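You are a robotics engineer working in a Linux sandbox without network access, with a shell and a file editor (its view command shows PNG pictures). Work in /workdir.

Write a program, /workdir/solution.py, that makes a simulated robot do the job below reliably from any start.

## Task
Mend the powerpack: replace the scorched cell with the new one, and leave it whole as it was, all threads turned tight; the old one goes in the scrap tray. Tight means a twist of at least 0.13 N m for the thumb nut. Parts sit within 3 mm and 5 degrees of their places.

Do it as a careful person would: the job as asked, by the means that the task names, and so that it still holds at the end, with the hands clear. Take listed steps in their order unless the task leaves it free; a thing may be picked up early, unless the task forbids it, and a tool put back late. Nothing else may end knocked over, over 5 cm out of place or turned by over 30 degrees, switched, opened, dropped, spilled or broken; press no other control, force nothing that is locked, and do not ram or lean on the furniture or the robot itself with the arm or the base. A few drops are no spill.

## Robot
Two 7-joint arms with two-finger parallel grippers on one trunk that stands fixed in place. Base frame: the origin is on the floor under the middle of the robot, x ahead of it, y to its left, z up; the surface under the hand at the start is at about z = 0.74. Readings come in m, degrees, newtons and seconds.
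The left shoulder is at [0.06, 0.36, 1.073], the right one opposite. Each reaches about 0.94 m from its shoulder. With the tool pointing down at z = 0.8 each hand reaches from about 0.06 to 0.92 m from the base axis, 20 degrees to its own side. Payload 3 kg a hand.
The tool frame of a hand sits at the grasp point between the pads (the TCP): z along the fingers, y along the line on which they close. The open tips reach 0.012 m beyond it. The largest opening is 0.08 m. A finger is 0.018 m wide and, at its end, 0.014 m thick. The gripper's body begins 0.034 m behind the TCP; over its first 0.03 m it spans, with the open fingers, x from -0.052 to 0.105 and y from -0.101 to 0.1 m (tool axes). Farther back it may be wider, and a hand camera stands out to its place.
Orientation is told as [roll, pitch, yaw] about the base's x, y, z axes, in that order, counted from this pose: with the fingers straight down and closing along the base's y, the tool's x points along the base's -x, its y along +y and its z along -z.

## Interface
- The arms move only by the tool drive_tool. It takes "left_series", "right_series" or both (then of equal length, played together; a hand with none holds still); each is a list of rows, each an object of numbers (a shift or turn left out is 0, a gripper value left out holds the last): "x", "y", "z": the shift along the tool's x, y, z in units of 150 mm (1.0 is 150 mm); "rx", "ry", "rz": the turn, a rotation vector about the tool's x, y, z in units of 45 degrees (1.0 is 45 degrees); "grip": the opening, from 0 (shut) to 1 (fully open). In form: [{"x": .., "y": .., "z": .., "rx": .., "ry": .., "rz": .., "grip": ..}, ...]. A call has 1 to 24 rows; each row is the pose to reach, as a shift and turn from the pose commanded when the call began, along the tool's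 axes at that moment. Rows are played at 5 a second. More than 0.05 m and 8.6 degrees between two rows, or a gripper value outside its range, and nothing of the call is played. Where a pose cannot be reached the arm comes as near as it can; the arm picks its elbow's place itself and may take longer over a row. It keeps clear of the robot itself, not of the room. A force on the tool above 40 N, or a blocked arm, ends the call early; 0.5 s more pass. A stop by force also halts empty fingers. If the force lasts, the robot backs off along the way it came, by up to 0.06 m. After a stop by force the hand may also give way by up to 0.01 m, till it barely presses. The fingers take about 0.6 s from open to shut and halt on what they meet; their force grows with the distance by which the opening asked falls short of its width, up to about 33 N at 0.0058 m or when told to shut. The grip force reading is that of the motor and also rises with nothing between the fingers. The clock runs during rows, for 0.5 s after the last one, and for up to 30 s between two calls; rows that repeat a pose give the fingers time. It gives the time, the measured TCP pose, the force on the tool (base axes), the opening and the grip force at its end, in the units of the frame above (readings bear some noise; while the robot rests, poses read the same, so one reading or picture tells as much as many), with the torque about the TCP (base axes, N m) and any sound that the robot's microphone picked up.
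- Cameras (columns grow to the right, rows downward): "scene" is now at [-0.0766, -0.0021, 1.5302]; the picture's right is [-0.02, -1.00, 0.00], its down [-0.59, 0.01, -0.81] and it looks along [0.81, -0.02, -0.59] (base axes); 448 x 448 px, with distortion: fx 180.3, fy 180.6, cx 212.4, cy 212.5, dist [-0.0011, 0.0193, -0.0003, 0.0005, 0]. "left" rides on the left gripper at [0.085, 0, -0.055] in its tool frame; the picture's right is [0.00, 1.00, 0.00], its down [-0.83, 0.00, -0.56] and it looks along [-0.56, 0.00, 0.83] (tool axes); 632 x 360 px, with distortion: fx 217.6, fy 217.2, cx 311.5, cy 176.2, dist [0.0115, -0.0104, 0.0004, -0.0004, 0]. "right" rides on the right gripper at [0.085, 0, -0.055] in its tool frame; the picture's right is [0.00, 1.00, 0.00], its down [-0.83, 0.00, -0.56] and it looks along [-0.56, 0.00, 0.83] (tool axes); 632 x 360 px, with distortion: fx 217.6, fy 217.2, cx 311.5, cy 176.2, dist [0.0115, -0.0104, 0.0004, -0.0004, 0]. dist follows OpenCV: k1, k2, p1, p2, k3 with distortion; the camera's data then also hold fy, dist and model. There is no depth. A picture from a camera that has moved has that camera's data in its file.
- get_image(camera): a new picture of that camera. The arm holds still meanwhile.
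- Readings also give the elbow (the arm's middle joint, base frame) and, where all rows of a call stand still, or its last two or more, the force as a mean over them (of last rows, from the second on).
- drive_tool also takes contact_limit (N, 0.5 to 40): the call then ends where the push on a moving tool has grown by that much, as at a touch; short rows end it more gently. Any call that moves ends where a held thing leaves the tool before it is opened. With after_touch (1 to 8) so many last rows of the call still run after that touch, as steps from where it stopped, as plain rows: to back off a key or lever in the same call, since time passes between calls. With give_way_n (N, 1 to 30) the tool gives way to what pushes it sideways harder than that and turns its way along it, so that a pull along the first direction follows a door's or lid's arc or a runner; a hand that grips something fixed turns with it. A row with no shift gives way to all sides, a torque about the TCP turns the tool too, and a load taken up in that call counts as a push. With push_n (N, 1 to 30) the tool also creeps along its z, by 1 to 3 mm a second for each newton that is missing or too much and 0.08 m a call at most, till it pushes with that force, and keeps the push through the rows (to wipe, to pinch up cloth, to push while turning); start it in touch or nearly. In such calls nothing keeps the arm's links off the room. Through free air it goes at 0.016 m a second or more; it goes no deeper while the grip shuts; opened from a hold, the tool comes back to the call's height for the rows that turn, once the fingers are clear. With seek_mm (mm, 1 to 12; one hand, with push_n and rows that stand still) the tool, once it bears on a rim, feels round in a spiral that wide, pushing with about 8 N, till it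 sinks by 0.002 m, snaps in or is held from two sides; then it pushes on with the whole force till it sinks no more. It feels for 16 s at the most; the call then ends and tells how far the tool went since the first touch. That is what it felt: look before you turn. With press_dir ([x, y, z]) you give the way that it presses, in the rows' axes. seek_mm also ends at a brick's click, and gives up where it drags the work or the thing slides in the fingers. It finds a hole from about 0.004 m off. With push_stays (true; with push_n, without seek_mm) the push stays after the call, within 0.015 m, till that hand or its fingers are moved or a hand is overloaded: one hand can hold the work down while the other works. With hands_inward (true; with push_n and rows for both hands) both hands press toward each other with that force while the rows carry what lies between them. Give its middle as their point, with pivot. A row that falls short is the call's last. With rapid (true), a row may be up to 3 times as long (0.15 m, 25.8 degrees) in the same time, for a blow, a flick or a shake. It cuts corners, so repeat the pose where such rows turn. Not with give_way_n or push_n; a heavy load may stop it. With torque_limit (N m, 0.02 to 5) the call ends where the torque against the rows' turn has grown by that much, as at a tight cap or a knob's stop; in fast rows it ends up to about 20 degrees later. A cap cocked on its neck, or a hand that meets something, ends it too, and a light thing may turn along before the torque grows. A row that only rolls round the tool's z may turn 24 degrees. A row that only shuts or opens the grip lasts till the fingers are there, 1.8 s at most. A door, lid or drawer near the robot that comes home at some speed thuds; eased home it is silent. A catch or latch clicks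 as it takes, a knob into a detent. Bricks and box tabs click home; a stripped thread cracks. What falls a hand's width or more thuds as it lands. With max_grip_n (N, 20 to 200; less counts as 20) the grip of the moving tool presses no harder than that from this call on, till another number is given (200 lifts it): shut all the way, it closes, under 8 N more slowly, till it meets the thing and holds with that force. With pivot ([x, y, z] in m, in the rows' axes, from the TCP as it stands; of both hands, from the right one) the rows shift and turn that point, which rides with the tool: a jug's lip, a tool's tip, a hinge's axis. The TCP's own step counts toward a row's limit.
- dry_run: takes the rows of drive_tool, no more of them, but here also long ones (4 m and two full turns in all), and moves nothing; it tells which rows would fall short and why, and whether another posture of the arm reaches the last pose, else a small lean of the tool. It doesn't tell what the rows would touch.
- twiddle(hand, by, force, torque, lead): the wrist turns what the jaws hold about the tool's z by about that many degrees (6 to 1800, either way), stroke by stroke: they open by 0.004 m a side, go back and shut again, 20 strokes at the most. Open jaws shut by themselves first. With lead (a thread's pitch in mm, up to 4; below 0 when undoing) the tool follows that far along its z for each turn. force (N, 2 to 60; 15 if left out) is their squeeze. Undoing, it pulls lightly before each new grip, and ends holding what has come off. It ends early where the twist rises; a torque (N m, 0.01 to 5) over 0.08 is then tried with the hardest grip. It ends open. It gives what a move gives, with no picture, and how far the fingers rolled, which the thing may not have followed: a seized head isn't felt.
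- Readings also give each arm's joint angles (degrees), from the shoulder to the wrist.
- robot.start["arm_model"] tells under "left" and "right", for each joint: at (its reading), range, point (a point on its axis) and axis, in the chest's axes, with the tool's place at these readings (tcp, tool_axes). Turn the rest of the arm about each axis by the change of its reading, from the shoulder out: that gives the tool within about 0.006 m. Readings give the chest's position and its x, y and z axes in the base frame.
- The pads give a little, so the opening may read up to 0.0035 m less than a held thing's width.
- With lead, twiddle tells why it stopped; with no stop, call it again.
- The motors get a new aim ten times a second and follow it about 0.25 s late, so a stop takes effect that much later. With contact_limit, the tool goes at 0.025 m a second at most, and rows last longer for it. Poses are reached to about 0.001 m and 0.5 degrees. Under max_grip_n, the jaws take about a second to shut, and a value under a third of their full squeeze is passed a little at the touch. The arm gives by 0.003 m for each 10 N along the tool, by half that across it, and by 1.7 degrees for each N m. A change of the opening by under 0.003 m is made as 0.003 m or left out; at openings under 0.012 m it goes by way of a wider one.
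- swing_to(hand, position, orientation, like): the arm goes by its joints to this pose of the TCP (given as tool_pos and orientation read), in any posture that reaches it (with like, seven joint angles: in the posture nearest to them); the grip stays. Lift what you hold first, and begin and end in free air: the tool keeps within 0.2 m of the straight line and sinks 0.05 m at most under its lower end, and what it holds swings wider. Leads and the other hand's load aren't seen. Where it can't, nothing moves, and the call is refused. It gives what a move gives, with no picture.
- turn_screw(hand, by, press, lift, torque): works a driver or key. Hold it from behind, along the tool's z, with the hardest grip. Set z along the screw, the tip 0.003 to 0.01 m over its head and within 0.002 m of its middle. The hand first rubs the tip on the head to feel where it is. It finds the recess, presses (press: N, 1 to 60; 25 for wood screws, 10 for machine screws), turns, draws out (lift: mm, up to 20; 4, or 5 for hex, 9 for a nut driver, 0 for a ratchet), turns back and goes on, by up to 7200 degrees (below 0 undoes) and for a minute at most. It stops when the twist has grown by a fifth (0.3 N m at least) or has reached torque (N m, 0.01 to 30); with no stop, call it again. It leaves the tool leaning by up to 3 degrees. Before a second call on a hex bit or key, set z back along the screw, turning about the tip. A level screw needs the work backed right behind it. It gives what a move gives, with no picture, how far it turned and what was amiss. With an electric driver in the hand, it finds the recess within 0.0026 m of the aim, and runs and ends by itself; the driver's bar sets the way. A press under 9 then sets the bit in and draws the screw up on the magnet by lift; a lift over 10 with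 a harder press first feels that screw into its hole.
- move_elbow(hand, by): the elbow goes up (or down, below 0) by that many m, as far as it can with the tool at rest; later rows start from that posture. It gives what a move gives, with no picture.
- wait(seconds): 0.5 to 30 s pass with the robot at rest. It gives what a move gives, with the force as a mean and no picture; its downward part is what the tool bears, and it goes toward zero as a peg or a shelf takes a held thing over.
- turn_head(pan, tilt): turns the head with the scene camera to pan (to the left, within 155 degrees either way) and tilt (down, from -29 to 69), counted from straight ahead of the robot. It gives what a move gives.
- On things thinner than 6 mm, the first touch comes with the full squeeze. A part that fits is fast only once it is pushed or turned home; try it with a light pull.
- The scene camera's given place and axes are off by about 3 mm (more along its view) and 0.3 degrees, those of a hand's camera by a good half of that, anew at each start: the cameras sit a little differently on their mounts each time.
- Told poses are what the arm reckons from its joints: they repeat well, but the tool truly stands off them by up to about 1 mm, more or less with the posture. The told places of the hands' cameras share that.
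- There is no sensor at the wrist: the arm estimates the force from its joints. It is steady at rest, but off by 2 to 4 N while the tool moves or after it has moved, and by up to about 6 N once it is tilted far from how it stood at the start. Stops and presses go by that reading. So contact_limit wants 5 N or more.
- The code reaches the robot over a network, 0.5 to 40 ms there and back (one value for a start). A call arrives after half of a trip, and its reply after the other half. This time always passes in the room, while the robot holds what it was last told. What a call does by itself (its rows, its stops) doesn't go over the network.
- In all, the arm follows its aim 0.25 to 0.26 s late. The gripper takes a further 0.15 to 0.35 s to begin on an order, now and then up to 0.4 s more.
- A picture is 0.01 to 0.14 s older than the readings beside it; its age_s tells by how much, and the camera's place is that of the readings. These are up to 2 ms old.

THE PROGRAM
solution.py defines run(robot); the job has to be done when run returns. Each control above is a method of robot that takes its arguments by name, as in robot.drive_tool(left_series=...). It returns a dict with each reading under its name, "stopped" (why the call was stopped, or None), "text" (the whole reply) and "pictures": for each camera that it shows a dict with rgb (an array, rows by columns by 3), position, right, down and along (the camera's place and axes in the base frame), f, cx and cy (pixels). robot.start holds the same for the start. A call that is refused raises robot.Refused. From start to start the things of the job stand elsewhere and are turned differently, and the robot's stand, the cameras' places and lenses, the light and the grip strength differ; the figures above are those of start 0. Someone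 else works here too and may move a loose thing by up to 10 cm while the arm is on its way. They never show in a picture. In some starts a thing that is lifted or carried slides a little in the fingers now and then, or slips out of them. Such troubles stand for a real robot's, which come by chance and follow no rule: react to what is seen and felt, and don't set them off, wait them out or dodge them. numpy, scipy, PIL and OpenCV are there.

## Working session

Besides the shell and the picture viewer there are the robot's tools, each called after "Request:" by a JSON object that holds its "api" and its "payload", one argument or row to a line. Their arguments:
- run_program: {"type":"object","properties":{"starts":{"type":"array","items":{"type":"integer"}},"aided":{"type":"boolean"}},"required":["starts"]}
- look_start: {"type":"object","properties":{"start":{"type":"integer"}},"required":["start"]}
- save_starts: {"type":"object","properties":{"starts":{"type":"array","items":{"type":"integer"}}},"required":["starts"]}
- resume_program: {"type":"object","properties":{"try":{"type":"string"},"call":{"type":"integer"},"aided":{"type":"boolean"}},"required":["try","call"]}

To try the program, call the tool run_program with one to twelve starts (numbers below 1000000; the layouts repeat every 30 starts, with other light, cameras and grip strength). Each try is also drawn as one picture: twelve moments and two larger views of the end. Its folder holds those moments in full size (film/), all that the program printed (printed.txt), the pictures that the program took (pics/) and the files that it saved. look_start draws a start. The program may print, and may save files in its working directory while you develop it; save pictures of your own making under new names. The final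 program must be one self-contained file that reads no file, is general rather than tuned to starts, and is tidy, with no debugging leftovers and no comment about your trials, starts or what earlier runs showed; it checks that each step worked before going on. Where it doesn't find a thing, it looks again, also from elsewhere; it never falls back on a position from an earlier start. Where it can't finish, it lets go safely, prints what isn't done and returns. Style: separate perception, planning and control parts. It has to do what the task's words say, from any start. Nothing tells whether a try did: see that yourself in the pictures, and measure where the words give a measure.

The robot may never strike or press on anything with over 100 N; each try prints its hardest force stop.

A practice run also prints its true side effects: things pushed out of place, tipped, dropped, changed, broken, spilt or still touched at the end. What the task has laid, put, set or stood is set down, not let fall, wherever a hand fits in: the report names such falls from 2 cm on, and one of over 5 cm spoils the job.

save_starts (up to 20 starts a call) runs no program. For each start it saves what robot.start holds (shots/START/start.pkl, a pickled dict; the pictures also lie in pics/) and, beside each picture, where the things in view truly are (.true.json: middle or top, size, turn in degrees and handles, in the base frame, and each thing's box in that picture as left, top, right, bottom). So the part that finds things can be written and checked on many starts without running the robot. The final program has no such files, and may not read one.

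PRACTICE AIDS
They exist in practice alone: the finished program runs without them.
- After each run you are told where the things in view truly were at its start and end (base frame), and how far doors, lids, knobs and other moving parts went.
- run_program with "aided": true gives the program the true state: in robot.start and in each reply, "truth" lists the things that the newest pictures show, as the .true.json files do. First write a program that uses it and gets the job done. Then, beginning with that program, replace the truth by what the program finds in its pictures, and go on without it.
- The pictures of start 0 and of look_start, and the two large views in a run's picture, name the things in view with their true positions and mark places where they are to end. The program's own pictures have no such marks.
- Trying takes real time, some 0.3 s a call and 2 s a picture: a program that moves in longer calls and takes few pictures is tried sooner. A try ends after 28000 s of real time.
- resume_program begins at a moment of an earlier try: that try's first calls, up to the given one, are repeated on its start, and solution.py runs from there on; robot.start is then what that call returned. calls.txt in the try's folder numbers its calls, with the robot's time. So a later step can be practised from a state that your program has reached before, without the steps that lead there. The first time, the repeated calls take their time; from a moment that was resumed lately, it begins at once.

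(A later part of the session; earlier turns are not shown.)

Request:
{"api": "run_program", "payload": {
  "starts": [0,1,2,4,5,6,8,10,24,25,26,27],
  "aided": true
}}

```text
start 0: the program ran to its end; ended at 668 s after 187 calls; force stops 0; side effects: bp worn was dropped, not set down; picture: runs/037_start0/film.png
truly, at the start (base frame, m): cell frame middle [0.613, -0.095, 0.81], turned -90.0 degrees; contact lid middle [0.613, -0.095, 0.822], turned -90.0 degrees; new cell middle [0.534, -0.098, 0.773], turned 146.0 degrees; thumb nut middle [0.613, -0.032, 0.836], turned -90.0 degrees; thumb nut middle [0.613, -0.158, 0.836], turned -90.0 degrees; scrap tray top [0.528, 0.032, 0.744], turned 3.0 degrees; grey keycap middle [0.696, 0.142, 0.745], turned -97.0 degrees; orange keycap middle [0.644, 0.142, 0.745], turned -90.0 degrees; orange keycap middle [0.696, 0.19, 0.745], turned -97.0 degrees; grey keycap middle [0.644, 0.19, 0.745], turned -90.0 degrees; cell stand middle [0.613, 0.055, 0.751], turned -90.0 degrees; teal keycap middle [0.696, 0.238, 0.745], turned -83.0 degrees; black knob middle [0.775, 0.205, 0.748], turned -90.0 degrees; teal keycap middle [0.644, 0.238, 0.745], turned -83.0 degrees; swab tube middle [0.52, -0.344, 0.785], turned -90.0 degrees; lens fluid bottle middle [0.53, -0.397, 0.774], turned -90.0 degrees
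truly, at the end (base frame, m): cell frame middle [0.661, -0.101, 0.764], turned -94.0 degrees; contact lid middle [0.664, -0.101, 0.752], turned -93.0 degrees; battery cell middle [0.611, -0.063, 0.781], turned -90.0 degrees; battery cell middle [0.612, -0.086, 0.781], turned -89.0 degrees; new cell middle [0.534, -0.098, 0.773], turned 146.0 degrees; battery cell middle [0.612, -0.131, 0.781], turned -88.0 degrees; thumb nut middle [0.577, 0.055, 0.746], turned -30.0 degrees; thumb nut middle [0.755, -0.161, 0.746], turned 73.0 degrees; scorched cell middle [0.628, -0.185, 0.755], turned 48.0 degrees; scrap tray top [0.528, 0.032, 0.744], turned 3.0 degrees; powerpack base middle [0.612, -0.097, 0.79], turned -89.0 degrees; swab tube middle [0.52, -0.344, 0.785], turned -90.0 degrees; lens fluid bottle middle [0.53, -0.397, 0.774], turned -90.0 degrees; cleaning caddy middle [0.533, -0.422, 0.752], turned -90.0 degrees; scrap tray middle [0.528, 0.032, 0.752], turned 3.0 degrees; cell stand middle [0.613, 0.055, 0.751], turned -90.0 degrees

start 1: the program ran to its end; ended at 578 s after 134 calls; force stops 0; side effects: none; picture: runs/037_start1/film.png
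truly, at the start (base frame, m): cell frame middle [0.563, -0.045, 0.81], turned -90.0 degrees; contact lid middle [0.563, -0.045, 0.822], turned -90.0 degrees; battery cell middle [0.563, -0.011, 0.781], turned -90.0 degrees; battery cell middle [0.563, -0.034, 0.781], turned -90.0 degrees; new cell middle [0.443, 0.103, 0.773], turned 100.0 degrees; battery cell middle [0.563, -0.079, 0.781], turned -90.0 degrees; thumb nut middle [0.563, 0.018, 0.836], turned -90.0 degrees; thumb nut middle [0.563, -0.108, 0.836], turned -90.0 degrees; scorched cell middle [0.563, -0.056, 0.781], turned -90.0 degrees; scrap tray top [0.585, -0.195, 0.744], turned -90.0 degrees; swab tube middle [0.47, -0.294, 0.785], turned -90.0 degrees; lens fluid bottle middle [0.48, -0.347, 0.774], turned -90.0 degrees; red lens brush middle [0.38, -0.312, 0.788], turned -90.0 degrees; air blower middle [0.385, -0.377, 0.798], turned -90.0 degrees; putty pot middle [0.475, -0.417, 0.769], turned -90.0 degrees; cleaning caddy middle [0.483, -0.372, 0.752], turned -90.0 degrees
truly, at the end (base frame, m): cell frame middle [0.561, -0.044, 0.81], turned -92.0 degrees; contact lid middle [0.561, -0.043, 0.822], turned -92.0 degrees; new cell middle [0.443, 0.103, 0.773], turned 100.0 degrees; thumb nut middle [0.52, 0.018, 0.746], turned 81.0 degrees; thumb nut middle [0.532, -0.142, 0.746], turned 72.0 degrees; scrap tray top [0.585, -0.195, 0.744], turned -90.0 degrees; powerpack base middle [0.561, -0.044, 0.79], turned -92.0 degrees; cell stand middle [0.563, 0.105, 0.751], turned -90.0 degrees; scrap tray middle [0.585, -0.195, 0.752], turned -90.0 degrees; powerpack leaflet middle [0.857, -0.002, 0.873], turned -90.0 degrees; orange keycap middle [0.594, 0.192, 0.745], turned -90.0 degrees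; swab tube middle [0.47, -0.294, 0.785], turned -90.0 degrees; grey keycap middle [0.646, 0.192, 0.745], turned -97.0 degrees; grey keycap middle [0.594, 0.24, 0.745], turned -90.0 degrees; orange keycap middle [0.646, 0.24, 0.745], turned -97.0 degrees; lens fluid bottle middle [0.48, -0.347, 0.774], turned -90.0 degrees

start 2: the program ran to its end; ended at 599 s after 153 calls; force stops 0; side effects: bp nut1 on the floor; bp worn was dropped, not set down; picture: runs/037_start2/film.png
truly, at the start (base frame, m): cell frame middle [0.613, -0.045, 0.81], turned -90.0 degrees; contact lid middle [0.613, -0.045, 0.822], turned -90.0 degrees; new cell middle [0.729, 0.021, 0.773], turned 128.0 degrees; thumb nut middle [0.613, 0.018, 0.836], turned -90.0 degrees; thumb nut middle [0.613, -0.108, 0.836], turned -90.0 degrees; scrap tray top [0.635, -0.195, 0.744], turned -90.0 degrees; orange keycap middle [0.644, 0.192, 0.745], turned -90.0 degrees; grey keycap middle [0.696, 0.192, 0.745], turned -97.0 degrees; grey keycap middle [0.644, 0.24, 0.745], turned -90.0 degrees; orange keycap middle [0.696, 0.24, 0.745], turned -97.0 degrees; cell stand middle [0.613, 0.105, 0.751], turned -90.0 degrees; teal keycap middle [0.644, 0.288, 0.745], turned -83.0 degrees; teal keycap middle [0.696, 0.288, 0.745], turned -83.0 degrees; black knob middle [0.775, 0.255, 0.748], turned -90.0 degrees; swab tube middle [0.52, -0.294, 0.785], turned -90.0 degrees; lens fluid bottle middle [0.53, -0.347, 0.774], turned -90.0 degrees
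truly, at the end (base frame, m): cell frame middle [0.567, -0.069, 0.757], turned -92.0 degrees; contact lid middle [0.502, -0.067, 0.747], turned -85.0 degrees; battery cell middle [0.611, -0.012, 0.781], turned -89.0 degrees; battery cell middle [0.611, -0.035, 0.781], turned -89.0 degrees; new cell middle [0.729, 0.021, 0.773], turned 128.0 degrees; battery cell middle [0.612, -0.08, 0.781], turned -89.0 degrees; thumb nut middle [0.566, 0.04, 0.751], turned 69.0 degrees; thumb nut middle [0.251, -0.092, 0.006], turned -17.0 degrees; scorched cell middle [0.781, -0.014, 0.749], turned -176.0 degrees; scrap tray top [0.635, -0.195, 0.744], turned -90.0 degrees; powerpack base middle [0.611, -0.046, 0.79], turned -89.0 degrees; scrap tray middle [0.635, -0.195, 0.752], turned -90.0 degrees; swab tube middle [0.52, -0.294, 0.785], turned -90.0 degrees; cell stand middle [0.613, 0.105, 0.751], turned -90.0 degrees; red lens brush middle [0.43, -0.312, 0.788], turned -90.0 degrees; lens fluid bottle middle [0.53, -0.347, 0.774], turned -90.0 degrees

start 4: the program ran to its end; ended at 615 s after 161 calls; force stops 0; side effects: bp worn was dropped, not set down; picture: runs/037_start4/film.png
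truly, at the start (base frame, m): cell frame middle [0.613, 0.005, 0.81], turned -90.0 degrees; contact lid middle [0.613, 0.005, 0.822], turned -90.0 degrees; battery cell middle [0.613, 0.039, 0.781], turned -90.0 degrees; battery cell middle [0.613, 0.016, 0.781], turned -90.0 degrees; new cell middle [0.448, 0.121, 0.773], turned 37.0 degrees; battery cell middle [0.613, -0.029, 0.781], turned -90.0 degrees; thumb nut middle [0.613, 0.068, 0.836], turned -90.0 degrees; thumb nut middle [0.613, -0.058, 0.836], turned -90.0 degrees; scorched cell middle [0.613, -0.006, 0.781], turned -90.0 degrees; scrap tray top [0.614, -0.144, 0.744], turned -107.0 degrees; swab tube middle [0.52, -0.244, 0.785], turned -90.0 degrees; red lens brush middle [0.43, -0.262, 0.788], turned -90.0 degrees; lens fluid bottle middle [0.53, -0.297, 0.774], turned -90.0 degrees; air blower middle [0.435, -0.327, 0.798], turned -90.0 degrees; scrap tray middle [0.614, -0.144, 0.752], turned -107.0 degrees; orange keycap middle [0.644, 0.242, 0.745], turned -90.0 degrees
truly, at the end (base frame, m): cell frame middle [0.562, 0.048, 0.751], turned -96.0 degrees; contact lid middle [0.569, 0.047, 0.762], turned -96.0 degrees; battery cell middle [0.612, 0.039, 0.781], turned -90.0 degrees; battery cell middle [0.612, 0.017, 0.781], turned -90.0 degrees; new cell middle [0.448, 0.121, 0.773], turned 37.0 degrees; battery cell middle [0.612, -0.028, 0.781], turned -90.0 degrees; thumb nut middle [0.538, 0.049, 0.746], turned 94.0 degrees; thumb nut middle [0.586, -0.021, 0.773], turned 93.0 degrees; scorched cell middle [0.537, -0.1, 0.749], turned -103.0 degrees; scrap tray top [0.614, -0.144, 0.744], turned -107.0 degrees; scrap tray middle [0.614, -0.144, 0.752], turned -107.0 degrees; swab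 tube middle [0.52, -0.244, 0.785], turned -90.0 degrees; powerpack base middle [0.612, 0.005, 0.79], turned -90.0 degrees; red lens brush middle [0.43, -0.262, 0.788], turned -90.0 degrees; lens fluid bottle middle [0.53, -0.297, 0.774], turned -90.0 degrees; cleaning caddy middle [0.533, -0.322, 0.752], turned -90.0 degrees

start 5: the program ran to its end; ended at 612 s after 159 calls; force stops 0; side effects: bp worn was dropped, not set down; picture: runs/037_start5/film.png
truly, at the start (base frame, m): cell frame middle [0.563, 0.055, 0.81], turned -90.0 degrees; contact lid middle [0.563, 0.055, 0.822], turned -90.0 degrees; battery cell middle [0.563, 0.089, 0.781], turned -90.0 degrees; battery cell middle [0.563, 0.066, 0.781], turned -90.0 degrees; new cell middle [0.466, -0.009, 0.773], turned 30.0 degrees; battery cell middle [0.563, 0.021, 0.781], turned -90.0 degrees; thumb nut middle [0.563, 0.118, 0.836], turned -90.0 degrees; thumb nut middle [0.563, -0.008, 0.836], turned -90.0 degrees; scorched cell middle [0.563, 0.044, 0.781], turned -90.0 degrees; scrap tray top [0.597, -0.095, 0.744], turned 168.0 degrees; swab tube middle [0.47, -0.194, 0.785], turned -90.0 degrees; lens fluid bottle middle [0.48, -0.247, 0.774], turned -90.0 degrees; red lens brush middle [0.38, -0.212, 0.788], turned -90.0 degrees; putty pot middle [0.475, -0.317, 0.769], turned -90.0 degrees; cleaning caddy middle [0.483, -0.272, 0.752], turned -90.0 degrees; air blower middle [0.385, -0.277, 0.798], turned -90.0 degrees
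truly, at the end (base frame, m): cell frame middle [0.511, 0.026, 0.756], turned -82.0 degrees; contact lid middle [0.479, 0.026, 0.747], turned -73.0 degrees; battery cell middle [0.561, 0.087, 0.781], turned -91.0 degrees; battery cell middle [0.56, 0.065, 0.781], turned -91.0 degrees; new cell middle [0.41, -0.105, 0.749], turned 80.0 degrees; battery cell middle [0.559, 0.02, 0.781], turned -92.0 degrees; thumb nut middle [0.547, 0.123, 0.754], turned 87.0 degrees; thumb nut middle [0.341, -0.025, 0.746], turned -55.0 degrees; scorched cell middle [0.45, -0.093, 0.749], turned 73.0 degrees; swab tube middle [0.47, -0.194, 0.785], turned -90.0 degrees; red lens brush middle [0.38, -0.212, 0.788], turned -90.0 degrees; lens fluid bottle middle [0.48, -0.247, 0.774], turned -90.0 degrees; scrap tray middle [0.597, -0.095, 0.752], turned 168.0 degrees; air blower middle [0.385, -0.277, 0.798], turned -90.0 degrees; powerpack base middle [0.56, 0.054, 0.79], turned -91.0 degrees; cleaning caddy middle [0.483, -0.272, 0.752], turned -90.0 degrees

start 6: the program ran to its end; ended at 629 s after 164 calls; force stops 0; side effects: bp worn was dropped, not set down; picture: runs/037_start6/film.png
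truly, at the start (base frame, m): contact lid middle [0.513, 0.005, 0.822], turned -90.0 degrees; new cell middle [0.351, 0.109, 0.773], turned 143.0 degrees; thumb nut middle [0.513, 0.068, 0.836], turned -90.0 degrees; thumb nut middle [0.513, -0.058, 0.836], turned -90.0 degrees; scrap tray top [0.535, -0.145, 0.744], turned -90.0 degrees; cell stand middle [0.513, 0.155, 0.751], turned -90.0 degrees; orange keycap middle [0.544, 0.242, 0.745], turned -90.0 degrees; grey keycap middle [0.543, 0.29, 0.745], turned -90.0 degrees; grey keycap middle [0.596, 0.242, 0.745], turned -97.0 degrees; scrap tray middle [0.535, -0.145, 0.752], turned -90.0 degrees; orange keycap middle [0.596, 0.29, 0.745], turned -97.0 degrees; teal keycap middle [0.543, 0.338, 0.745], turned -83.0 degrees; teal keycap middle [0.596, 0.338, 0.745], turned -83.0 degrees; swab tube middle [0.42, -0.244, 0.785], turned -90.0 degrees; cleaning caddy middle [0.433, -0.322, 0.752], turned -90.0 degrees; green cloth middle [0.755, -0.397, 0.758], its own corners [[0.816, -0.3, 0.743], [0.733, -0.369, 0.741], [0.672, -0.501, 0.741], [0.827, -0.375, 0.741]], 22% lying open
truly, at the end (base frame, m): cell frame middle [0.465, 0.015, 0.755], turned -87.0 degrees; contact lid middle [0.434, 0.014, 0.747], turned -83.0 degrees; battery cell middle [0.512, 0.04, 0.781], turned -90.0 degrees; battery cell middle [0.512, 0.017, 0.781], turned -90.0 degrees; new cell middle [0.35, 0.109, 0.773], turned 142.0 degrees; battery cell middle [0.511, -0.028, 0.781], turned -91.0 degrees; thumb nut middle [0.377, 0.074, 0.751], turned -49.0 degrees; thumb nut middle [0.408, -0.048, 0.746], turned 50.0 degrees; scorched cell middle [0.546, -0.094, 0.749], turned -89.0 degrees; scrap tray top [0.535, -0.146, 0.744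], turned -90.0 degrees; scrap tray middle [0.535, -0.146, 0.752], turned -90.0 degrees; powerpack base middle [0.512, 0.006, 0.79], turned -90.0 degrees; swab tube middle [0.42, -0.244, 0.785], turned -90.0 degrees; lens fluid bottle middle [0.43, -0.297, 0.774], turned -90.0 degrees; powerpack leaflet middle [0.784, 0.03, 0.873], turned -103.0 degrees; cleaning caddy middle [0.433, -0.322, 0.752], turned -90.0 degrees

start 8: the program ran to its end; ended at 653 s after 183 calls; force stops 0; side effects: bp worn was dropped, not set down; picture: runs/037_start8/film.png
truly, at the start (base frame, m): contact lid middle [0.563, 0.055, 0.822], turned -90.0 degrees; battery cell middle [0.563, 0.089, 0.781], turned -90.0 degrees; battery cell middle [0.563, 0.066, 0.781], turned -90.0 degrees; new cell middle [0.62, 0.14, 0.773], turned -51.0 degrees; battery cell middle [0.563, 0.021, 0.781], turned -90.0 degrees; thumb nut middle [0.563, 0.118, 0.836], turned -90.0 degrees; thumb nut middle [0.563, -0.008, 0.836], turned -90.0 degrees; scorched cell middle [0.563, 0.044, 0.781], turned -90.0 degrees; scrap tray top [0.593, -0.102, 0.744], turned 178.0 degrees; swab tube middle [0.47, -0.194, 0.785], turned -90.0 degrees; scrap tray middle [0.593, -0.102, 0.752], turned 178.0 degrees; lens fluid bottle middle [0.48, -0.247, 0.774], turned -90.0 degrees; cleaning caddy middle [0.483, -0.272, 0.752], turned -90.0 degrees; powerpack base middle [0.563, 0.055, 0.79], turned -90.0 degrees; red lens brush middle [0.38, -0.212, 0.788], turned -90.0 degrees; cell stand middle [0.563, 0.205, 0.751], turned -90.0 degrees
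truly, at the end (base frame, m): cell frame middle [0.509, 0.036, 0.752], turned -79.0 degrees; contact lid middle [0.616, 0.051, 0.752], turned -100.0 degrees; battery cell middle [0.56, 0.089, 0.781], turned -90.0 degrees; battery cell middle [0.559, 0.067, 0.781], turned -90.0 degrees; new cell middle [0.628, 0.169, 0.749], turned -15.0 degrees; battery cell middle [0.56, 0.022, 0.781], turned -90.0 degrees; thumb nut middle [0.511, 0.122, 0.746], turned 103.0 degrees; thumb nut middle [0.502, -0.015, 0.746], turned 101.0 degrees; scorched cell middle [0.44, -0.001, 0.749], turned 82.0 degrees; scrap tray top [0.593, -0.102, 0.744], turned 178.0 degrees; powerpack base middle [0.56, 0.056, 0.79], turned -90.0 degrees; swab tube middle [0.47, -0.194, 0.785], turned -90.0 degrees; scrap tray middle [0.593, -0.102, 0.752], turned 178.0 degrees; red lens brush middle [0.38, -0.212, 0.788], turned -90.0 degrees; lens fluid bottle middle [0.48, -0.247, 0.774], turned -90.0 degrees; cell stand middle [0.563, 0.205, 0.751], turned -90.0 degrees

start 10: the program ran to its end; ended at 619 s after 158 calls; force stops 0; side effects: bp worn was dropped, not set down; picture: runs/037_start10/film.png
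truly, at the start (base frame, m): cell frame middle [0.513, 0.005, 0.81], turned -90.0 degrees; contact lid middle [0.513, 0.005, 0.822], turned -90.0 degrees; new cell middle [0.418, 0.023, 0.773], turned 156.0 degrees; thumb nut middle [0.513, 0.068, 0.836], turned -90.0 degrees; thumb nut middle [0.513, -0.058, 0.836], turned -90.0 degrees; scrap tray top [0.535, -0.145, 0.744], turned -90.0 degrees; grey keycap middle [0.596, 0.242, 0.745], turned -97.0 degrees; orange keycap middle [0.596, 0.29, 0.745], turned -97.0 degrees; black knob middle [0.675, 0.305, 0.748], turned -90.0 degrees; orange keycap middle [0.544, 0.242, 0.745], turned -90.0 degrees; grey keycap middle [0.543, 0.29, 0.745], turned -90.0 degrees; teal keycap middle [0.596, 0.338, 0.745], turned -83.0 degrees; teal keycap middle [0.543, 0.338, 0.745], turned -83.0 degrees; cell stand middle [0.513, 0.155, 0.751], turned -90.0 degrees; scrap tray middle [0.535, -0.145, 0.752], turned -90.0 degrees; circuit board middle [0.637, 0.49, 0.764], turned -90.0 degrees
truly, at the end (base frame, m): cell frame middle [0.454, -0.027, 0.744], turned -94.0 degrees; contact lid middle [0.454, -0.028, 0.756], turned -94.0 degrees; battery cell middle [0.51, 0.039, 0.781], turned -94.0 degrees; battery cell middle [0.508, 0.017, 0.781], turned -94.0 degrees; new cell middle [0.418, 0.023, 0.773], turned 156.0 degrees; battery cell middle [0.505, -0.028, 0.781], turned -94.0 degrees; thumb nut middle [0.447, 0.032, 0.77], turned 86.0 degrees; thumb nut middle [0.543, -0.096, 0.751], turned -37.0 degrees; scorched cell middle [0.527, -0.141, 0.753], turned 48.0 degrees; scrap tray top [0.533, -0.145, 0.744], turned -89.0 degrees; scrap tray middle [0.533, -0.145, 0.752], turned -89.0 degrees; swab tube middle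 [0.42, -0.244, 0.785], turned -90.0 degrees; powerpack base middle [0.507, 0.006, 0.79], turned -94.0 degrees; lens fluid bottle middle [0.43, -0.297, 0.774], turned -90.0 degrees; cleaning caddy middle [0.433, -0.322, 0.752], turned -90.0 degrees; red lens brush middle [0.33, -0.262, 0.788], turned -90.0 degrees

start 24: the program ran to its end; ended at 615 s after 159 calls; force stops 0; side effects: bp worn was dropped, not set down; picture: runs/037_start24/film.png
truly, at the start (base frame, m): cell frame middle [0.513, 0.005, 0.81], turned -90.0 degrees; contact lid middle [0.513, 0.005, 0.822], turned -90.0 degrees; new cell middle [0.451, 0.112, 0.773], turned 92.0 degrees; thumb nut middle [0.513, 0.068, 0.836], turned -90.0 degrees; thumb nut middle [0.513, -0.058, 0.836], turned -90.0 degrees; scrap tray top [0.535, -0.145, 0.744], turned -90.0 degrees; scrap tray middle [0.535, -0.145, 0.752], turned -90.0 degrees; swab tube middle [0.42, -0.244, 0.785], turned -90.0 degrees; lens fluid bottle middle [0.43, -0.297, 0.774], turned -90.0 degrees; teal keycap middle [0.596, 0.338, 0.745], turned -83.0 degrees; orange keycap middle [0.596, 0.29, 0.745], turned -97.0 degrees; teal keycap middle [0.543, 0.338, 0.745], turned -83.0 degrees; cleaning caddy middle [0.433, -0.322, 0.752], turned -90.0 degrees; black knob middle [0.675, 0.305, 0.748], turned -90.0 degrees; grey keycap middle [0.543, 0.29, 0.745], turned -90.0 degrees; powerpack base middle [0.513, 0.005, 0.79], turned -90.0 degrees
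truly, at the end (base frame, m): cell frame middle [0.553, 0.0, 0.754], turned -92.0 degrees; contact lid middle [0.583, 0.001, 0.748], turned -92.0 degrees; battery cell middle [0.51, 0.04, 0.781], turned -92.0 degrees; battery cell middle [0.509, 0.017, 0.781], turned -92.0 degrees; new cell middle [0.451, 0.112, 0.773], turned 92.0 degrees; battery cell middle [0.508, -0.028, 0.781], turned -92.0 degrees; thumb nut middle [0.573, 0.131, 0.746], turned 143.0 degrees; thumb nut middle [0.577, -0.065, 0.761], turned 67.0 degrees; scorched cell middle [0.539, -0.141, 0.753], turned -142.0 degrees; scrap tray top [0.534, -0.144, 0.744], turned -90.0 degrees; scrap tray middle [0.534, -0.144, 0.752], turned -90.0 degrees; swab tube middle [0.42, -0.244, 0.785], turned -90.0 degrees; powerpack base middle [0.509, 0.006, 0.79], turned -92.0 degrees; lens fluid bottle middle [0.43, -0.297, 0.774], turned -90.0 degrees; cleaning caddy middle [0.433, -0.322, 0.752], turned -90.0 degrees; red lens brush middle [0.33, -0.262, 0.788], turned -90.0 degrees

start 25: the program ran to its end; ended at 621 s after 162 calls; force stops 0; side effects: none; picture: runs/037_start25/film.png
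truly, at the start (base frame, m): cell frame middle [0.613, 0.005, 0.81], turned -90.0 degrees; contact lid middle [0.613, 0.005, 0.822], turned -90.0 degrees; battery cell middle [0.613, 0.039, 0.781], turned -90.0 degrees; battery cell middle [0.613, 0.017, 0.781], turned -90.0 degrees; new cell middle [0.517, 0.173, 0.773], turned 72.0 degrees; battery cell middle [0.613, -0.029, 0.781], turned -90.0 degrees; thumb nut middle [0.613, 0.068, 0.836], turned -90.0 degrees; thumb nut middle [0.613, -0.058, 0.836], turned -90.0 degrees; scorched cell middle [0.613, -0.006, 0.781], turned -90.0 degrees; scrap tray top [0.524, 0.006, 0.744], turned 11.0 degrees; grey keycap middle [0.643, 0.29, 0.745], turned -90.0 degrees; teal keycap middle [0.643, 0.338, 0.745], turned -83.0 degrees; orange keycap middle [0.644, 0.242, 0.745], turned -90.0 degrees; orange keycap middle [0.696, 0.29, 0.745], turned -97.0 degrees; teal keycap middle [0.696, 0.338, 0.745], turned -83.0 degrees; grey keycap middle [0.696, 0.242, 0.745], turned -97.0 degrees
truly, at the end (base frame, m): cell frame middle [0.61, 0.006, 0.81], turned -91.0 degrees; contact lid middle [0.541, -0.016, 0.772], turned -82.0 degrees; battery cell middle [0.611, 0.039, 0.781], turned -92.0 degrees; battery cell middle [0.61, 0.017, 0.781], turned -91.0 degrees; new cell middle [0.517, 0.173, 0.773], turned 72.0 degrees; battery cell middle [0.609, -0.028, 0.781], turned -91.0 degrees; thumb nut middle [0.571, 0.083, 0.746], turned 101.0 degrees; thumb nut middle [0.566, -0.079, 0.786], turned 77.0 degrees; scorched cell middle [0.609, -0.006, 0.781], turned -91.0 degrees; scrap tray top [0.524, 0.006, 0.744], turned 11.0 degrees; powerpack base middle [0.61, 0.006, 0.79], turned -91.0 degrees; scrap tray middle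 [0.524, 0.006, 0.752], turned 11.0 degrees; cell stand middle [0.613, 0.155, 0.751], turned -90.0 degrees; powerpack leaflet middle [0.871, 0.021, 0.873], turned -94.0 degrees; orange keycap middle [0.644, 0.242, 0.745], turned -90.0 degrees; swab tube middle [0.52, -0.244, 0.785], turned -90.0 degrees

start 26: the program ran to its end; ended at 568 s after 132 calls; force stops 0; side effects: none; picture: runs/037_start26/film.png
truly, at the start (base frame, m): cell frame middle [0.513, -0.045, 0.81], turned -90.0 degrees; contact lid middle [0.513, -0.045, 0.822], turned -90.0 degrees; new cell middle [0.447, 0.139, 0.773], turned -64.0 degrees; thumb nut middle [0.513, 0.018, 0.836], turned -90.0 degrees; thumb nut middle [0.513, -0.108, 0.836], turned -90.0 degrees; scrap tray top [0.535, -0.195, 0.744], turned -90.0 degrees; swab tube middle [0.42, -0.294, 0.785], turned -90.0 degrees; scrap tray middle [0.535, -0.195, 0.752], turned -90.0 degrees; lens fluid bottle middle [0.43, -0.347, 0.774], turned -90.0 degrees; cleaning caddy middle [0.433, -0.372, 0.752], turned -90.0 degrees; grey keycap middle [0.544, 0.24, 0.745], turned -90.0 degrees; orange keycap middle [0.544, 0.192, 0.745], turned -90.0 degrees; teal keycap middle [0.543, 0.288, 0.745], turned -83.0 degrees; putty pot middle [0.425, -0.417, 0.769], turned -90.0 degrees; cell stand middle [0.513, 0.105, 0.751], turned -90.0 degrees; orange keycap middle [0.596, 0.24, 0.745], turned -97.0 degrees
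truly, at the end (base frame, m): cell frame middle [0.511, -0.044, 0.81], turned -92.0 degrees; contact lid middle [0.511, -0.044, 0.822], turned -91.0 degrees; new cell middle [0.447, 0.139, 0.773], turned -64.0 degrees; thumb nut middle [0.522, 0.028, 0.836], turned 111.0 degrees; thumb nut middle [0.523, -0.103, 0.836], turned 95.0 degrees; scrap tray top [0.535, -0.195, 0.744], turned -90.0 degrees; powerpack base middle [0.511, -0.044, 0.79], turned -91.0 degrees; cell stand middle [0.513, 0.105, 0.751], turned -90.0 degrees; scrap tray middle [0.535, -0.195, 0.752], turned -90.0 degrees; orange keycap middle [0.544, 0.192, 0.745], turned -90.0 degrees; swab tube middle [0.42, -0.294, 0.785], turned -90.0 degrees; grey keycap middle [0.596, 0.192, 0.745], turned -97.0 degrees; powerpack leaflet middle [0.827, -0.021, 0.873], turned -103.0 degrees; grey keycap middle [0.544, 0.24, 0.745], turned -90.0 degrees; orange keycap middle [0.596, 0.24, 0.745], turned -97.0 degrees; lens fluid bottle middle [0.43, -0.347, 0.774], turned -90.0 degrees

start 27: the program ran to its end; ended at 664 s after 189 calls; force stops 0; side effects: bp worn was dropped, not set down; picture: runs/037_start27/film.png
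truly, at the start (base frame, m): cell frame middle [0.563, 0.055, 0.81], turned -90.0 degrees; contact lid middle [0.563, 0.055, 0.822], turned -90.0 degrees; new cell middle [0.487, 0.138, 0.773], turned -27.0 degrees; thumb nut middle [0.563, 0.118, 0.836], turned -90.0 degrees; thumb nut middle [0.563, -0.008, 0.836], turned -90.0 degrees; scrap tray top [0.585, -0.095, 0.744], turned -90.0 degrees; swab tube middle [0.47, -0.194, 0.785], turned -90.0 degrees; lens fluid bottle middle [0.48, -0.247, 0.774], turned -90.0 degrees; red lens brush middle [0.38, -0.212, 0.788], turned -90.0 degrees; cleaning caddy middle [0.483, -0.272, 0.752], turned -90.0 degrees; putty pot middle [0.475, -0.317, 0.769], turned -90.0 degrees; air blower middle [0.385, -0.277, 0.798], turned -90.0 degrees; scrap tray middle [0.585, -0.095, 0.752], turned -90.0 degrees; screen spray middle [0.39, -0.344, 0.795], turned -90.0 degrees; cell stand middle [0.563, 0.205, 0.751], turned -90.0 degrees; orange keycap middle [0.593, 0.292, 0.745], turned -90.0 degrees
truly, at the end (base frame, m): cell frame middle [0.516, 0.091, 0.754], turned -93.0 degrees; contact lid middle [0.469, 0.03, 0.747], turned -102.0 degrees; battery cell middle [0.561, 0.089, 0.781], turned -93.0 degrees; battery cell middle [0.56, 0.067, 0.781], turned -93.0 degrees; new cell middle [0.487, 0.138, 0.773], turned -27.0 degrees; battery cell middle [0.557, 0.022, 0.781], turned -93.0 degrees; thumb nut middle [0.509, 0.123, 0.746], turned 92.0 degrees; thumb nut middle [0.602, -0.016, 0.746], turned 140.0 degrees; scorched cell middle [0.534, -0.017, 0.781], turned -93.0 degrees; scrap tray top [0.585, -0.095, 0.744], turned -90.0 degrees; powerpack base middle [0.559, 0.056, 0.79], turned -93.0 degrees; scrap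 tray middle [0.585, -0.095, 0.752], turned -90.0 degrees; swab tube middle [0.47, -0.194, 0.785], turned -90.0 degrees; lens fluid bottle middle [0.48, -0.247, 0.774], turned -90.0 degrees; cell stand middle [0.563, 0.205, 0.751], turned -90.0 degrees; red lens brush middle [0.38, -0.212, 0.788], turned -90.0 degrees
```

```bash
cd /workdir && ls && wc -l src/*.py && cat mk.sh && cat src/00_head.py src/10_geometry.py
```

```text
__pycache__
brief.sh
dev
mk.sh
mont.py
old
pics
runs
shots
solution.py
src
start0
tab.py
v
   20 src/00_head.py
  335 src/10_geometry.py
  290 src/20_percept.py
  199 src/30_plan.py
  164 src/40_control.py
  477 src/50_job.py
 1485 total
#!/bin/sh
cd /workdir; cat src/*.py > solution.py
[ "$1" = dev ] && cat dev/hook.py $2 >> solution.py
python3 -m py_compile solution.py && wc -l solution.py
"""Replace the scorched cell of the powerpack and close the pack again.

Parts of this file:
  geometry    poses, and the sizes, shapes and colours of the things
  perception  finds the things in the pictures of the hand cameras
  planning    chooses free places and ways to hold the hand
  control     moves the arms and works the fingers
  the job     the steps in their order, each with its check
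"""

import copy
from collections import Counter
from functools import partial
from itertools import product

import cv2
import numpy as np
from scipy import ndimage
from scipy.spatial.transform import Rotation

# ======================================================================== geometry
# Lengths are in m and angles in degrees. A pose is [x, y, z, roll, pitch, yaw]. A thing's own frame
# has its origin in the middle of its underside and x along its length. A hand's frame has its origin
# at the TCP, z from the fingertips toward the wrist, and the camera on the side of -x.

TABLE = 0.74
ENDS = (-1, 1)
STUD_X, STUD_TOP = 0.063, 0.099
SOCKET_X = (-0.0338, -0.0113, 0.0113, 0.0338)
SOCKET_FLOOR, HOLDER_TOP = 0.008, 0.030
CELL_RADIUS, CELL_NECK, CELL_TOP = 0.0088, 0.058, 0.065
FRAME_SEAT, FRAME_HEIGHT = 0.066, 0.009
LID_SEAT, LID_HEIGHT = 0.075, 0.015
NUT_SEAT, NUT_HEIGHT, NUT_RADIUS = 0.090, 0.013, 0.01025
TRAY_FLOOR = 0.004
THREAD_PITCH, THREAD_LENGTH = 0.0008, 0.005


def turned(roll, pitch, yaw):
    """The rotation by these angles about the x, y and z axes, in that order."""
    angles = np.radians([roll, pitch, yaw])
    (cr, cp, cy), (sr, sp, sy) = np.cos(angles), np.sin(angles)
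    return np.array([[cy * cp, cy * sp * sr - sy * cr, cy * sp * cr + sy * sr],
                     [sy * cp, sy * sp * sr + cy * cr, sy * sp * cr - cy * sr],
                     [-sp, cp * sr, cp * cr]])


def nearest_turn(angle, wanted, period):
    """The angle, changed by whole periods so that it lies nearest to the wanted one."""
    return angle + period * np.round((wanted - angle) / period)


def at(x=0.0, y=0.0, z=0.0, roll=0.0, pitch=0.0, yaw=0.0):
    return np.array([x, y, z, roll, pitch, yaw], float)


def to_base(pose, points):
    """Points given in the frame of the pose, in the frame in which the pose is given."""
    return np.asarray(points, float) @ turned(*pose[3:]).T + pose[:3]


def to_own(pose, points):
    return (np.asarray(points, float) - pose[:3]) @ turned(*pose[3:])


def pose_of(position, axes):
    roll, pitch, yaw = np.degrees([np.arctan2(axes[2, 1], axes[2, 2]), np.arcsin(np.clip(-axes[2, 0], -1, 1)),
                                   np.arctan2(axes[1, 0], axes[0, 0])])
    return at(*position, roll, pitch, nearest_turn(yaw, 90, 360))


def compose(frame, pose):
    """A pose given in the frame, in the frame in which that is given."""
    return pose_of(to_base(frame, pose[:3]), turned(*frame[3:]) @ turned(*pose[3:]))


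def relative(frame, pose):
    return pose_of(to_own(frame, pose[:3]), turned(*frame[3:]).T @ turned(*pose[3:]))


def apart(one, other):
    """The level distance of two poses or places."""
    return np.linalg.norm(np.asarray(one)[..., :2] - np.asarray(other)[..., :2], axis=-1)


def unit(vectors):
    return vectors / np.maximum(np.linalg.norm(vectors, axis=-1, keepdims=True), 1e-12)


def lattice(xs, ys, zs):
    return np.stack(np.meshgrid(xs, ys, zs, indexing="ij"), axis=-1).reshape(-1, 3)


def ring(radius, z, x=0.0, count=12):
    angle = np.linspace(0, 2 * np.pi, count, endpoint=False)
    return np.stack([x + radius * np.cos(angle), radius * np.sin(angle), np.full(count, z)], axis=1)


def border(length, width, z, count=28):
    """Points all round a level rectangle."""
    steps = np.linspace(0, 2 * (length + width), count, endpoint=False)
    corners = np.cumsum([0, length, width, length, width])
    x, y = np.interp(steps, corners, [-1, 1, 1, -1, -1]), np.interp(steps, corners, [-1, -1, 1, 1, -1])
    return np.stack([x * length / 2, y * width / 2, np.full(count, z)], axis=1)


class Solid:
    """A part of a thing. Its `trait` is what it has more of than its surroundings in a picture
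    (None: it only hides others); `rim` uses the edge of its top instead of its silhouette."""

    SPACING = 0.002

    def __init__(self, x, low, high, trait, rim):
        self.x, self.low, self.high, self.trait, self.rim = x, low, high, trait, rim

    @staticmethod
    def _span(start, ray, low, high):
        ray = np.where(np.abs(ray) < 1e-9, 1e-9, ray)
        a, b = (low - start) / ray, (high - start) / ray
        return np.minimum(a, b), np.maximum(a, b)

    def hides(self, eye, points, margin):
        """Which points lie behind this solid, grown by the margin."""
        ray = points - eye
        enter, leave = self._span(eye[2], ray[:, 2], self.low - margin, self.high + margin)
        side_enter, side_leave = self._side_span(eye[:2] - (self.x, 0.0), ray[:, :2], margin)
        enter, leave = np.maximum(enter, side_enter), np.minimum(leave, side_leave)
        return (enter < leave) & (leave > 0) & (enter < 1 - 2 * abs(margin) / np.linalg.norm(ray, axis=1))


class Box(Solid):
    def __init__(self, length, width, low, high, trait, rim=False, rounding=0.0):
        super().__init__(0.0, low, high, trait, rim)
        self.half = np.array([length, width, high - low]) / 2
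        self.rounding = rounding
        self.hull = lattice([-length / 2, length / 2], [-width / 2, width / 2], [low, high])

    def _side_span(self, start, ray, margin):
        enter, leave = self._span(start, ray, -self.half[:2] - margin, self.half[:2] + margin)
        return enter.max(axis=1), leave.min(axis=1)

    def outline(self, eye):
        """Points of the outline as seen from the eye, its direction there and the way outward."""
        middle, core, axes = np.array([0.0, 0.0, (self.low + self.high) / 2]), self.half - self.rounding, np.eye(3)
        strokes = []
        for along, a, b in ((0, 1, 2), (1, 0, 2), (2, 0, 1)):
            steps = np.arange(-core[along] + self.SPACING, core[along] - self.SPACING / 2, self.SPACING)
            for sign_a, sign_b in ((1, 1), (1, -1), (-1, 1), (-1, -1)):
                face_a, face_b = sign_a * axes[a], sign_b * axes[b]
                corner = middle + core * (face_a + face_b)
                if self.rim:
                    wanted, outward = b == 2 and sign_b > 0, face_a
                else:
                    wanted, outward = (face_a @ (eye - corner)) * (face_b @ (eye - corner)) < 0, face_a + face_b
                if wanted and len(steps):
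                    points = corner + steps[:, None] * axes[along]
                    normal = unit(np.cross(axes[along], eye - points))
                    normal *= np.sign(normal @ outward)[:, None]
                    strokes.append((points + self.rounding * normal, np.tile(axes[along], (len(steps), 1)), normal))
        return [np.concatenate(column) for column in zip(*strokes)]


class Drum(Solid):
    def __init__(self, x, radius, low, high, trait, rim=False):
        super().__init__(x, low, high, trait, rim)
        self.radius = radius
        self.hull = np.concatenate([ring(radius, low, x), ring(radius, high, x)])

    def _side_span(self, start, ray, margin):
        a, b = np.maximum((ray ** 2).sum(axis=1), 1e-12), ray @ start
        root = np.sqrt(np.maximum(b * b - a * (start @ start - (self.radius + margin) ** 2), 0.0))
        return (-b - root) / a, (-b + root) / a

    def outline(self, eye):
        """Points of the outline as seen from the eye, its direction there and the way outward."""
        axis, up = np.array([self.x, 0.0, 0.0]), np.array([0.0, 0.0, 1.0])
        angle = np.linspace(0, 2 * np.pi, max(12, int(8 * self.radius / self.SPACING)), endpoint=False)
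        spoke = np.stack([np.cos(angle), np.sin(angle), 0 * angle], axis=1)
        facing = spoke @ (eye - axis) > self.radius
        strokes = []
        for height, end_seen in ((self.high, eye[2] > self.high), (self.low, eye[2] < self.low)):
            wanted = np.full(len(angle), height == self.high) if self.rim else facing != end_seen
            strokes.append((axis + self.radius * spoke[wanted] + height * up, np.cross(up, spoke[wanted]), spoke[wanted]))
        distance = np.linalg.norm((eye - axis)[:2])
        if not self.rim and distance > self.radius:
            heights = np.arange(self.low + self.SPACING, self.high - self.SPACING / 2, self.SPACING)
            for sign in (-1, 1):
                side = np.arctan2(eye[1], eye[0] - self.x) + sign * np.arccos(self.radius / distance)
                normal = np.tile([np.cos(side), np.sin(side), 0.0], (len(heights), 1))
                strokes.append((axis + self.radius * normal + heights[:, None] * up, np.tile(up, (len(heights), 1)), normal))
        return [np.concatenate(column) for column in zip(*strokes)]


def nut_shape(x=0.0, low=0.0, trait="grey"):
    top = low + NUT_HEIGHT
    return [Drum(x, NUT_RADIUS, low, top, trait, rim=True), Drum(x, 0.0024, top, top, "dark", rim=True)]


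def cell_shape(x=0.0, low=0.0, scorched=False, trait="grey"):
    return [Drum(x, CELL_RADIUS, low + 0.001, low + CELL_NECK, "dark" if scorched else "green"),
            Drum(x, CELL_RADIUS, low + CELL_NECK, low + CELL_TOP, "dark" if scorched else trait, rim=scorched)]


def frame_shape(low=0.0):
    return [Box(0.146, 0.034, low, low + FRAME_HEIGHT, "red")]


def lid_shape(low=0.0):
    return [Box(0.1563, 0.044, low - 0.001, low + LID_HEIGHT, "dark", rounding=0.0019)]


def end_marks(colour, least, length, width, z):
    """Marks just inside both ends of a level rectangle."""
    return [(colour, least, lattice(end * (length / 2 - np.array([0.004, 0.008])), np.linspace(-0.4, 0.4, 5) * width, [z]))
            for end in ENDS]


class Thing:
    """A thing of the job. Its pose is where it was last seen on the table; None while it is in a hand
    or on the pack. It is `lost` as long as it has to be looked for.

    period    the turn after which it has the same outline; 0 if it is round
    rests     (height of its origin, pitch) for each way in which it may lie on the table
    shape     its solids
    marks     (colour, least share, points): what a picture has to show where it is
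    details   more such marks, which have to be in full view once it is placed exactly
    width     its size between the fingers
    hold_at   the height of the TCP over its underside when it is held
    waist     the height over its underside at which it is held if it has fallen over"""

    period, hold_at, details = 0, 0.0135, ()
    rests = ((TABLE, 0.0),)

    def __init__(self, name):
        self.name, self.pose, self.lost = name, None, False

    @property
    def hull(self):
        return np.concatenate([solid.hull for solid in self.shape])

    @property
    def relief(self):
        """The corners of each block that a hand has to keep out of."""
        return [solid.hull for solid in self.shape]

    def moved_to(self, pose):
        twin = copy.copy(self)
        twin.pose = pose
        return twin

    def states(self):
        """The thing in each state in which it may be met."""
        return [self]


class Nut(Thing):
    width, hold_at = 2 * NUT_RADIUS, 0.014
    shape = nut_shape()
    marks = (("steel", 0.6, ring(0.0068, NUT_HEIGHT)), ("no steel", 0.5, ring(0.018, 0.009)))
    details = (("hole", 0.5, ring(0.0003, NUT_HEIGHT, count=4)), ("no hole", 0.6, ring(0.0068, NUT_HEIGHT)),
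               ("no steel", 0.55, ring(0.015, NUT_HEIGHT)))


class Cell(Thing):
    width, hold_at, waist = 2 * CELL_RADIUS, 0.063, 0.05
    rests = ((TABLE, 0.0), (TABLE + CELL_RADIUS, -90.0))

    def __init__(self, name, scorched=False):
        super().__init__(name)
        self.shape = cell_shape(scorched=scorched)
        sleeve = np.concatenate([ring(0.005, z, count=4) for z in (0.006, 0.018, 0.03)])
        cap = lattice([0.003, 0.006], [-0.003, 0.0, 0.003], [0.0625])
        self.marks = (("brown" if scorched else "green", 0.35, sleeve), ("no ground" if scorched else "pale", 0.25, cap),
                      ("ground", 0.3, ring(0.018, 0.02)))


class Frame(Thing):
    period, width = 180, 0.034
    shape = frame_shape()
    marks = (("orange", 0.7, border(0.10, 0.026, FRAME_HEIGHT, 10)), *end_marks("orange", 0.5, 0.146, 0.034, FRAME_HEIGHT),
             ("no orange", 0.7, border(0.17, 0.06, FRAME_HEIGHT, 14)))


class Lid(Thing):
    """Its lettering is on the side of its +x. The frame may cling to it and then lies under it."""

    period, width = 180, 0.044
    rests = ((TABLE, 0.0), (TABLE + FRAME_HEIGHT, 0.0))
    shape = lid_shape()
    marks = (("dark", 0.7, border(0.10, 0.034, LID_HEIGHT, 10)), *end_marks("dark", 0.6, 0.156, 0.044, LID_HEIGHT),
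             ("wood", 0.4, border(0.18, 0.07, LID_HEIGHT, 14)))
    LETTERING = lattice(np.linspace(0.004, 0.036, 17), np.linspace(-0.011, 0.011, 12), [LID_HEIGHT])


class Tray(Thing):
    period = 180
    shape = [Box(0.100, 0.075, 0.0, 0.025, "red", rounding=0.002)]
    relief = [lattice([-0.05, 0.05], [-0.0375, 0.0375], [TRAY_FLOOR]),
              *(lattice([end * 0.05], [-0.0375, 0.0375], [0.025]) for end in ENDS),
              *(lattice([-0.05, 0.05], [end * 0.0375], [0.025]) for end in ENDS)]
    marks = (("red", 0.5, border(0.05, 0.04, 0.015, 8)), ("red", 0.6, border(0.09, 0.065, 0.025)),
             ("no red", 0.5, border(0.116, 0.091, 0.025)))

    def contains(self, thing, pose):
        middle = to_own(self.pose, to_base(pose, thing.hull).mean(axis=0))
        return abs(middle[0]) < 0.045 and abs(middle[1]) < 0.033


def studs(pack_pose):
    return to_base(pack_pose, [[end * STUD_X, 0.0, 0.0] for end in ENDS])


class Pack(Thing):
    """The powerpack with what is on it: `cells` tells for each filled socket whether its cell is
    scorched, `nuts` for each end with a nut how high that stands above its seat."""

    period = 180

    def __init__(self, name):
        super().__init__(name)
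        self.frame = self.lid = True
        self.cells, self.nuts = dict.fromkeys(range(len(SOCKET_X)), False), dict.fromkeys(ENDS, 0.0)

    def states(self):
        """With the lid on top, with the frame on top, and open."""
        states = [copy.copy(self) for _ in range(3)]
        for state, (lid, frame) in zip(states, ((True, self.frame), (False, True), (False, False))):
            state.lid, state.frame, state.nuts = lid, frame, {}
        return states

    @property
    def shape(self):
        solids = [Box(0.154, 0.0546, 0.0, SOCKET_FLOOR, "pale", rim=True), Box(0.104, 0.030, SOCKET_FLOOR, HOLDER_TOP, "dark")]
        for end in ENDS:
            solids += [Drum(end * STUD_X, 0.0045, SOCKET_FLOOR, 0.045, None), Drum(end * STUD_X, 0.0025, 0.045, STUD_TOP, None)]
        for socket, scorched in self.cells.items():
            solids += cell_shape(SOCKET_X[socket], SOCKET_FLOOR, scorched, None if self.frame else "pale")
        for end, rise in self.nuts.items():
            solids += nut_shape(end * STUD_X, NUT_SEAT + rise, "pale")
        if self.lid:
            return solids + [Box(0.146, 0.034, FRAME_SEAT, LID_SEAT, None)] + lid_shape(LID_SEAT)
        return solids + (frame_shape(FRAME_SEAT) if self.frame else [])

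    @property
    def marks(self):
        plate = end_marks("no ground", 0.6, 0.154, 0.054, SOCKET_FLOOR)
        if self.lid:
            nuts = [("pale", 0.4, ring(0.0068, NUT_SEAT + NUT_HEIGHT + rise, end * STUD_X, 8)) for end, rise in self.nuts.items()]
            return [("dark", 0.7, border(0.08, 0.034, NUT_SEAT, 10)), *nuts, *end_marks("dark", 0.25, 0.156, 0.05, NUT_SEAT),
                    ("wood", 0.15, border(0.18, 0.07, NUT_SEAT, 14)), *plate]
        if self.frame:
            return [("orange", 0.6, border(0.10, 0.026, LID_SEAT, 10)), *end_marks("orange", 0.4, 0.146, 0.034, LID_SEAT), *plate]
        tops = [ring(0.006, SOCKET_FLOOR + CELL_TOP, SOCKET_X[socket], 6) for socket, scorched in self.cells.items() if not scorched]
        return [("no wood", 0.75, border(0.10, 0.04, SOCKET_FLOOR, 10)), ("pale", 0.4, np.concatenate(tops)), *plate]
```

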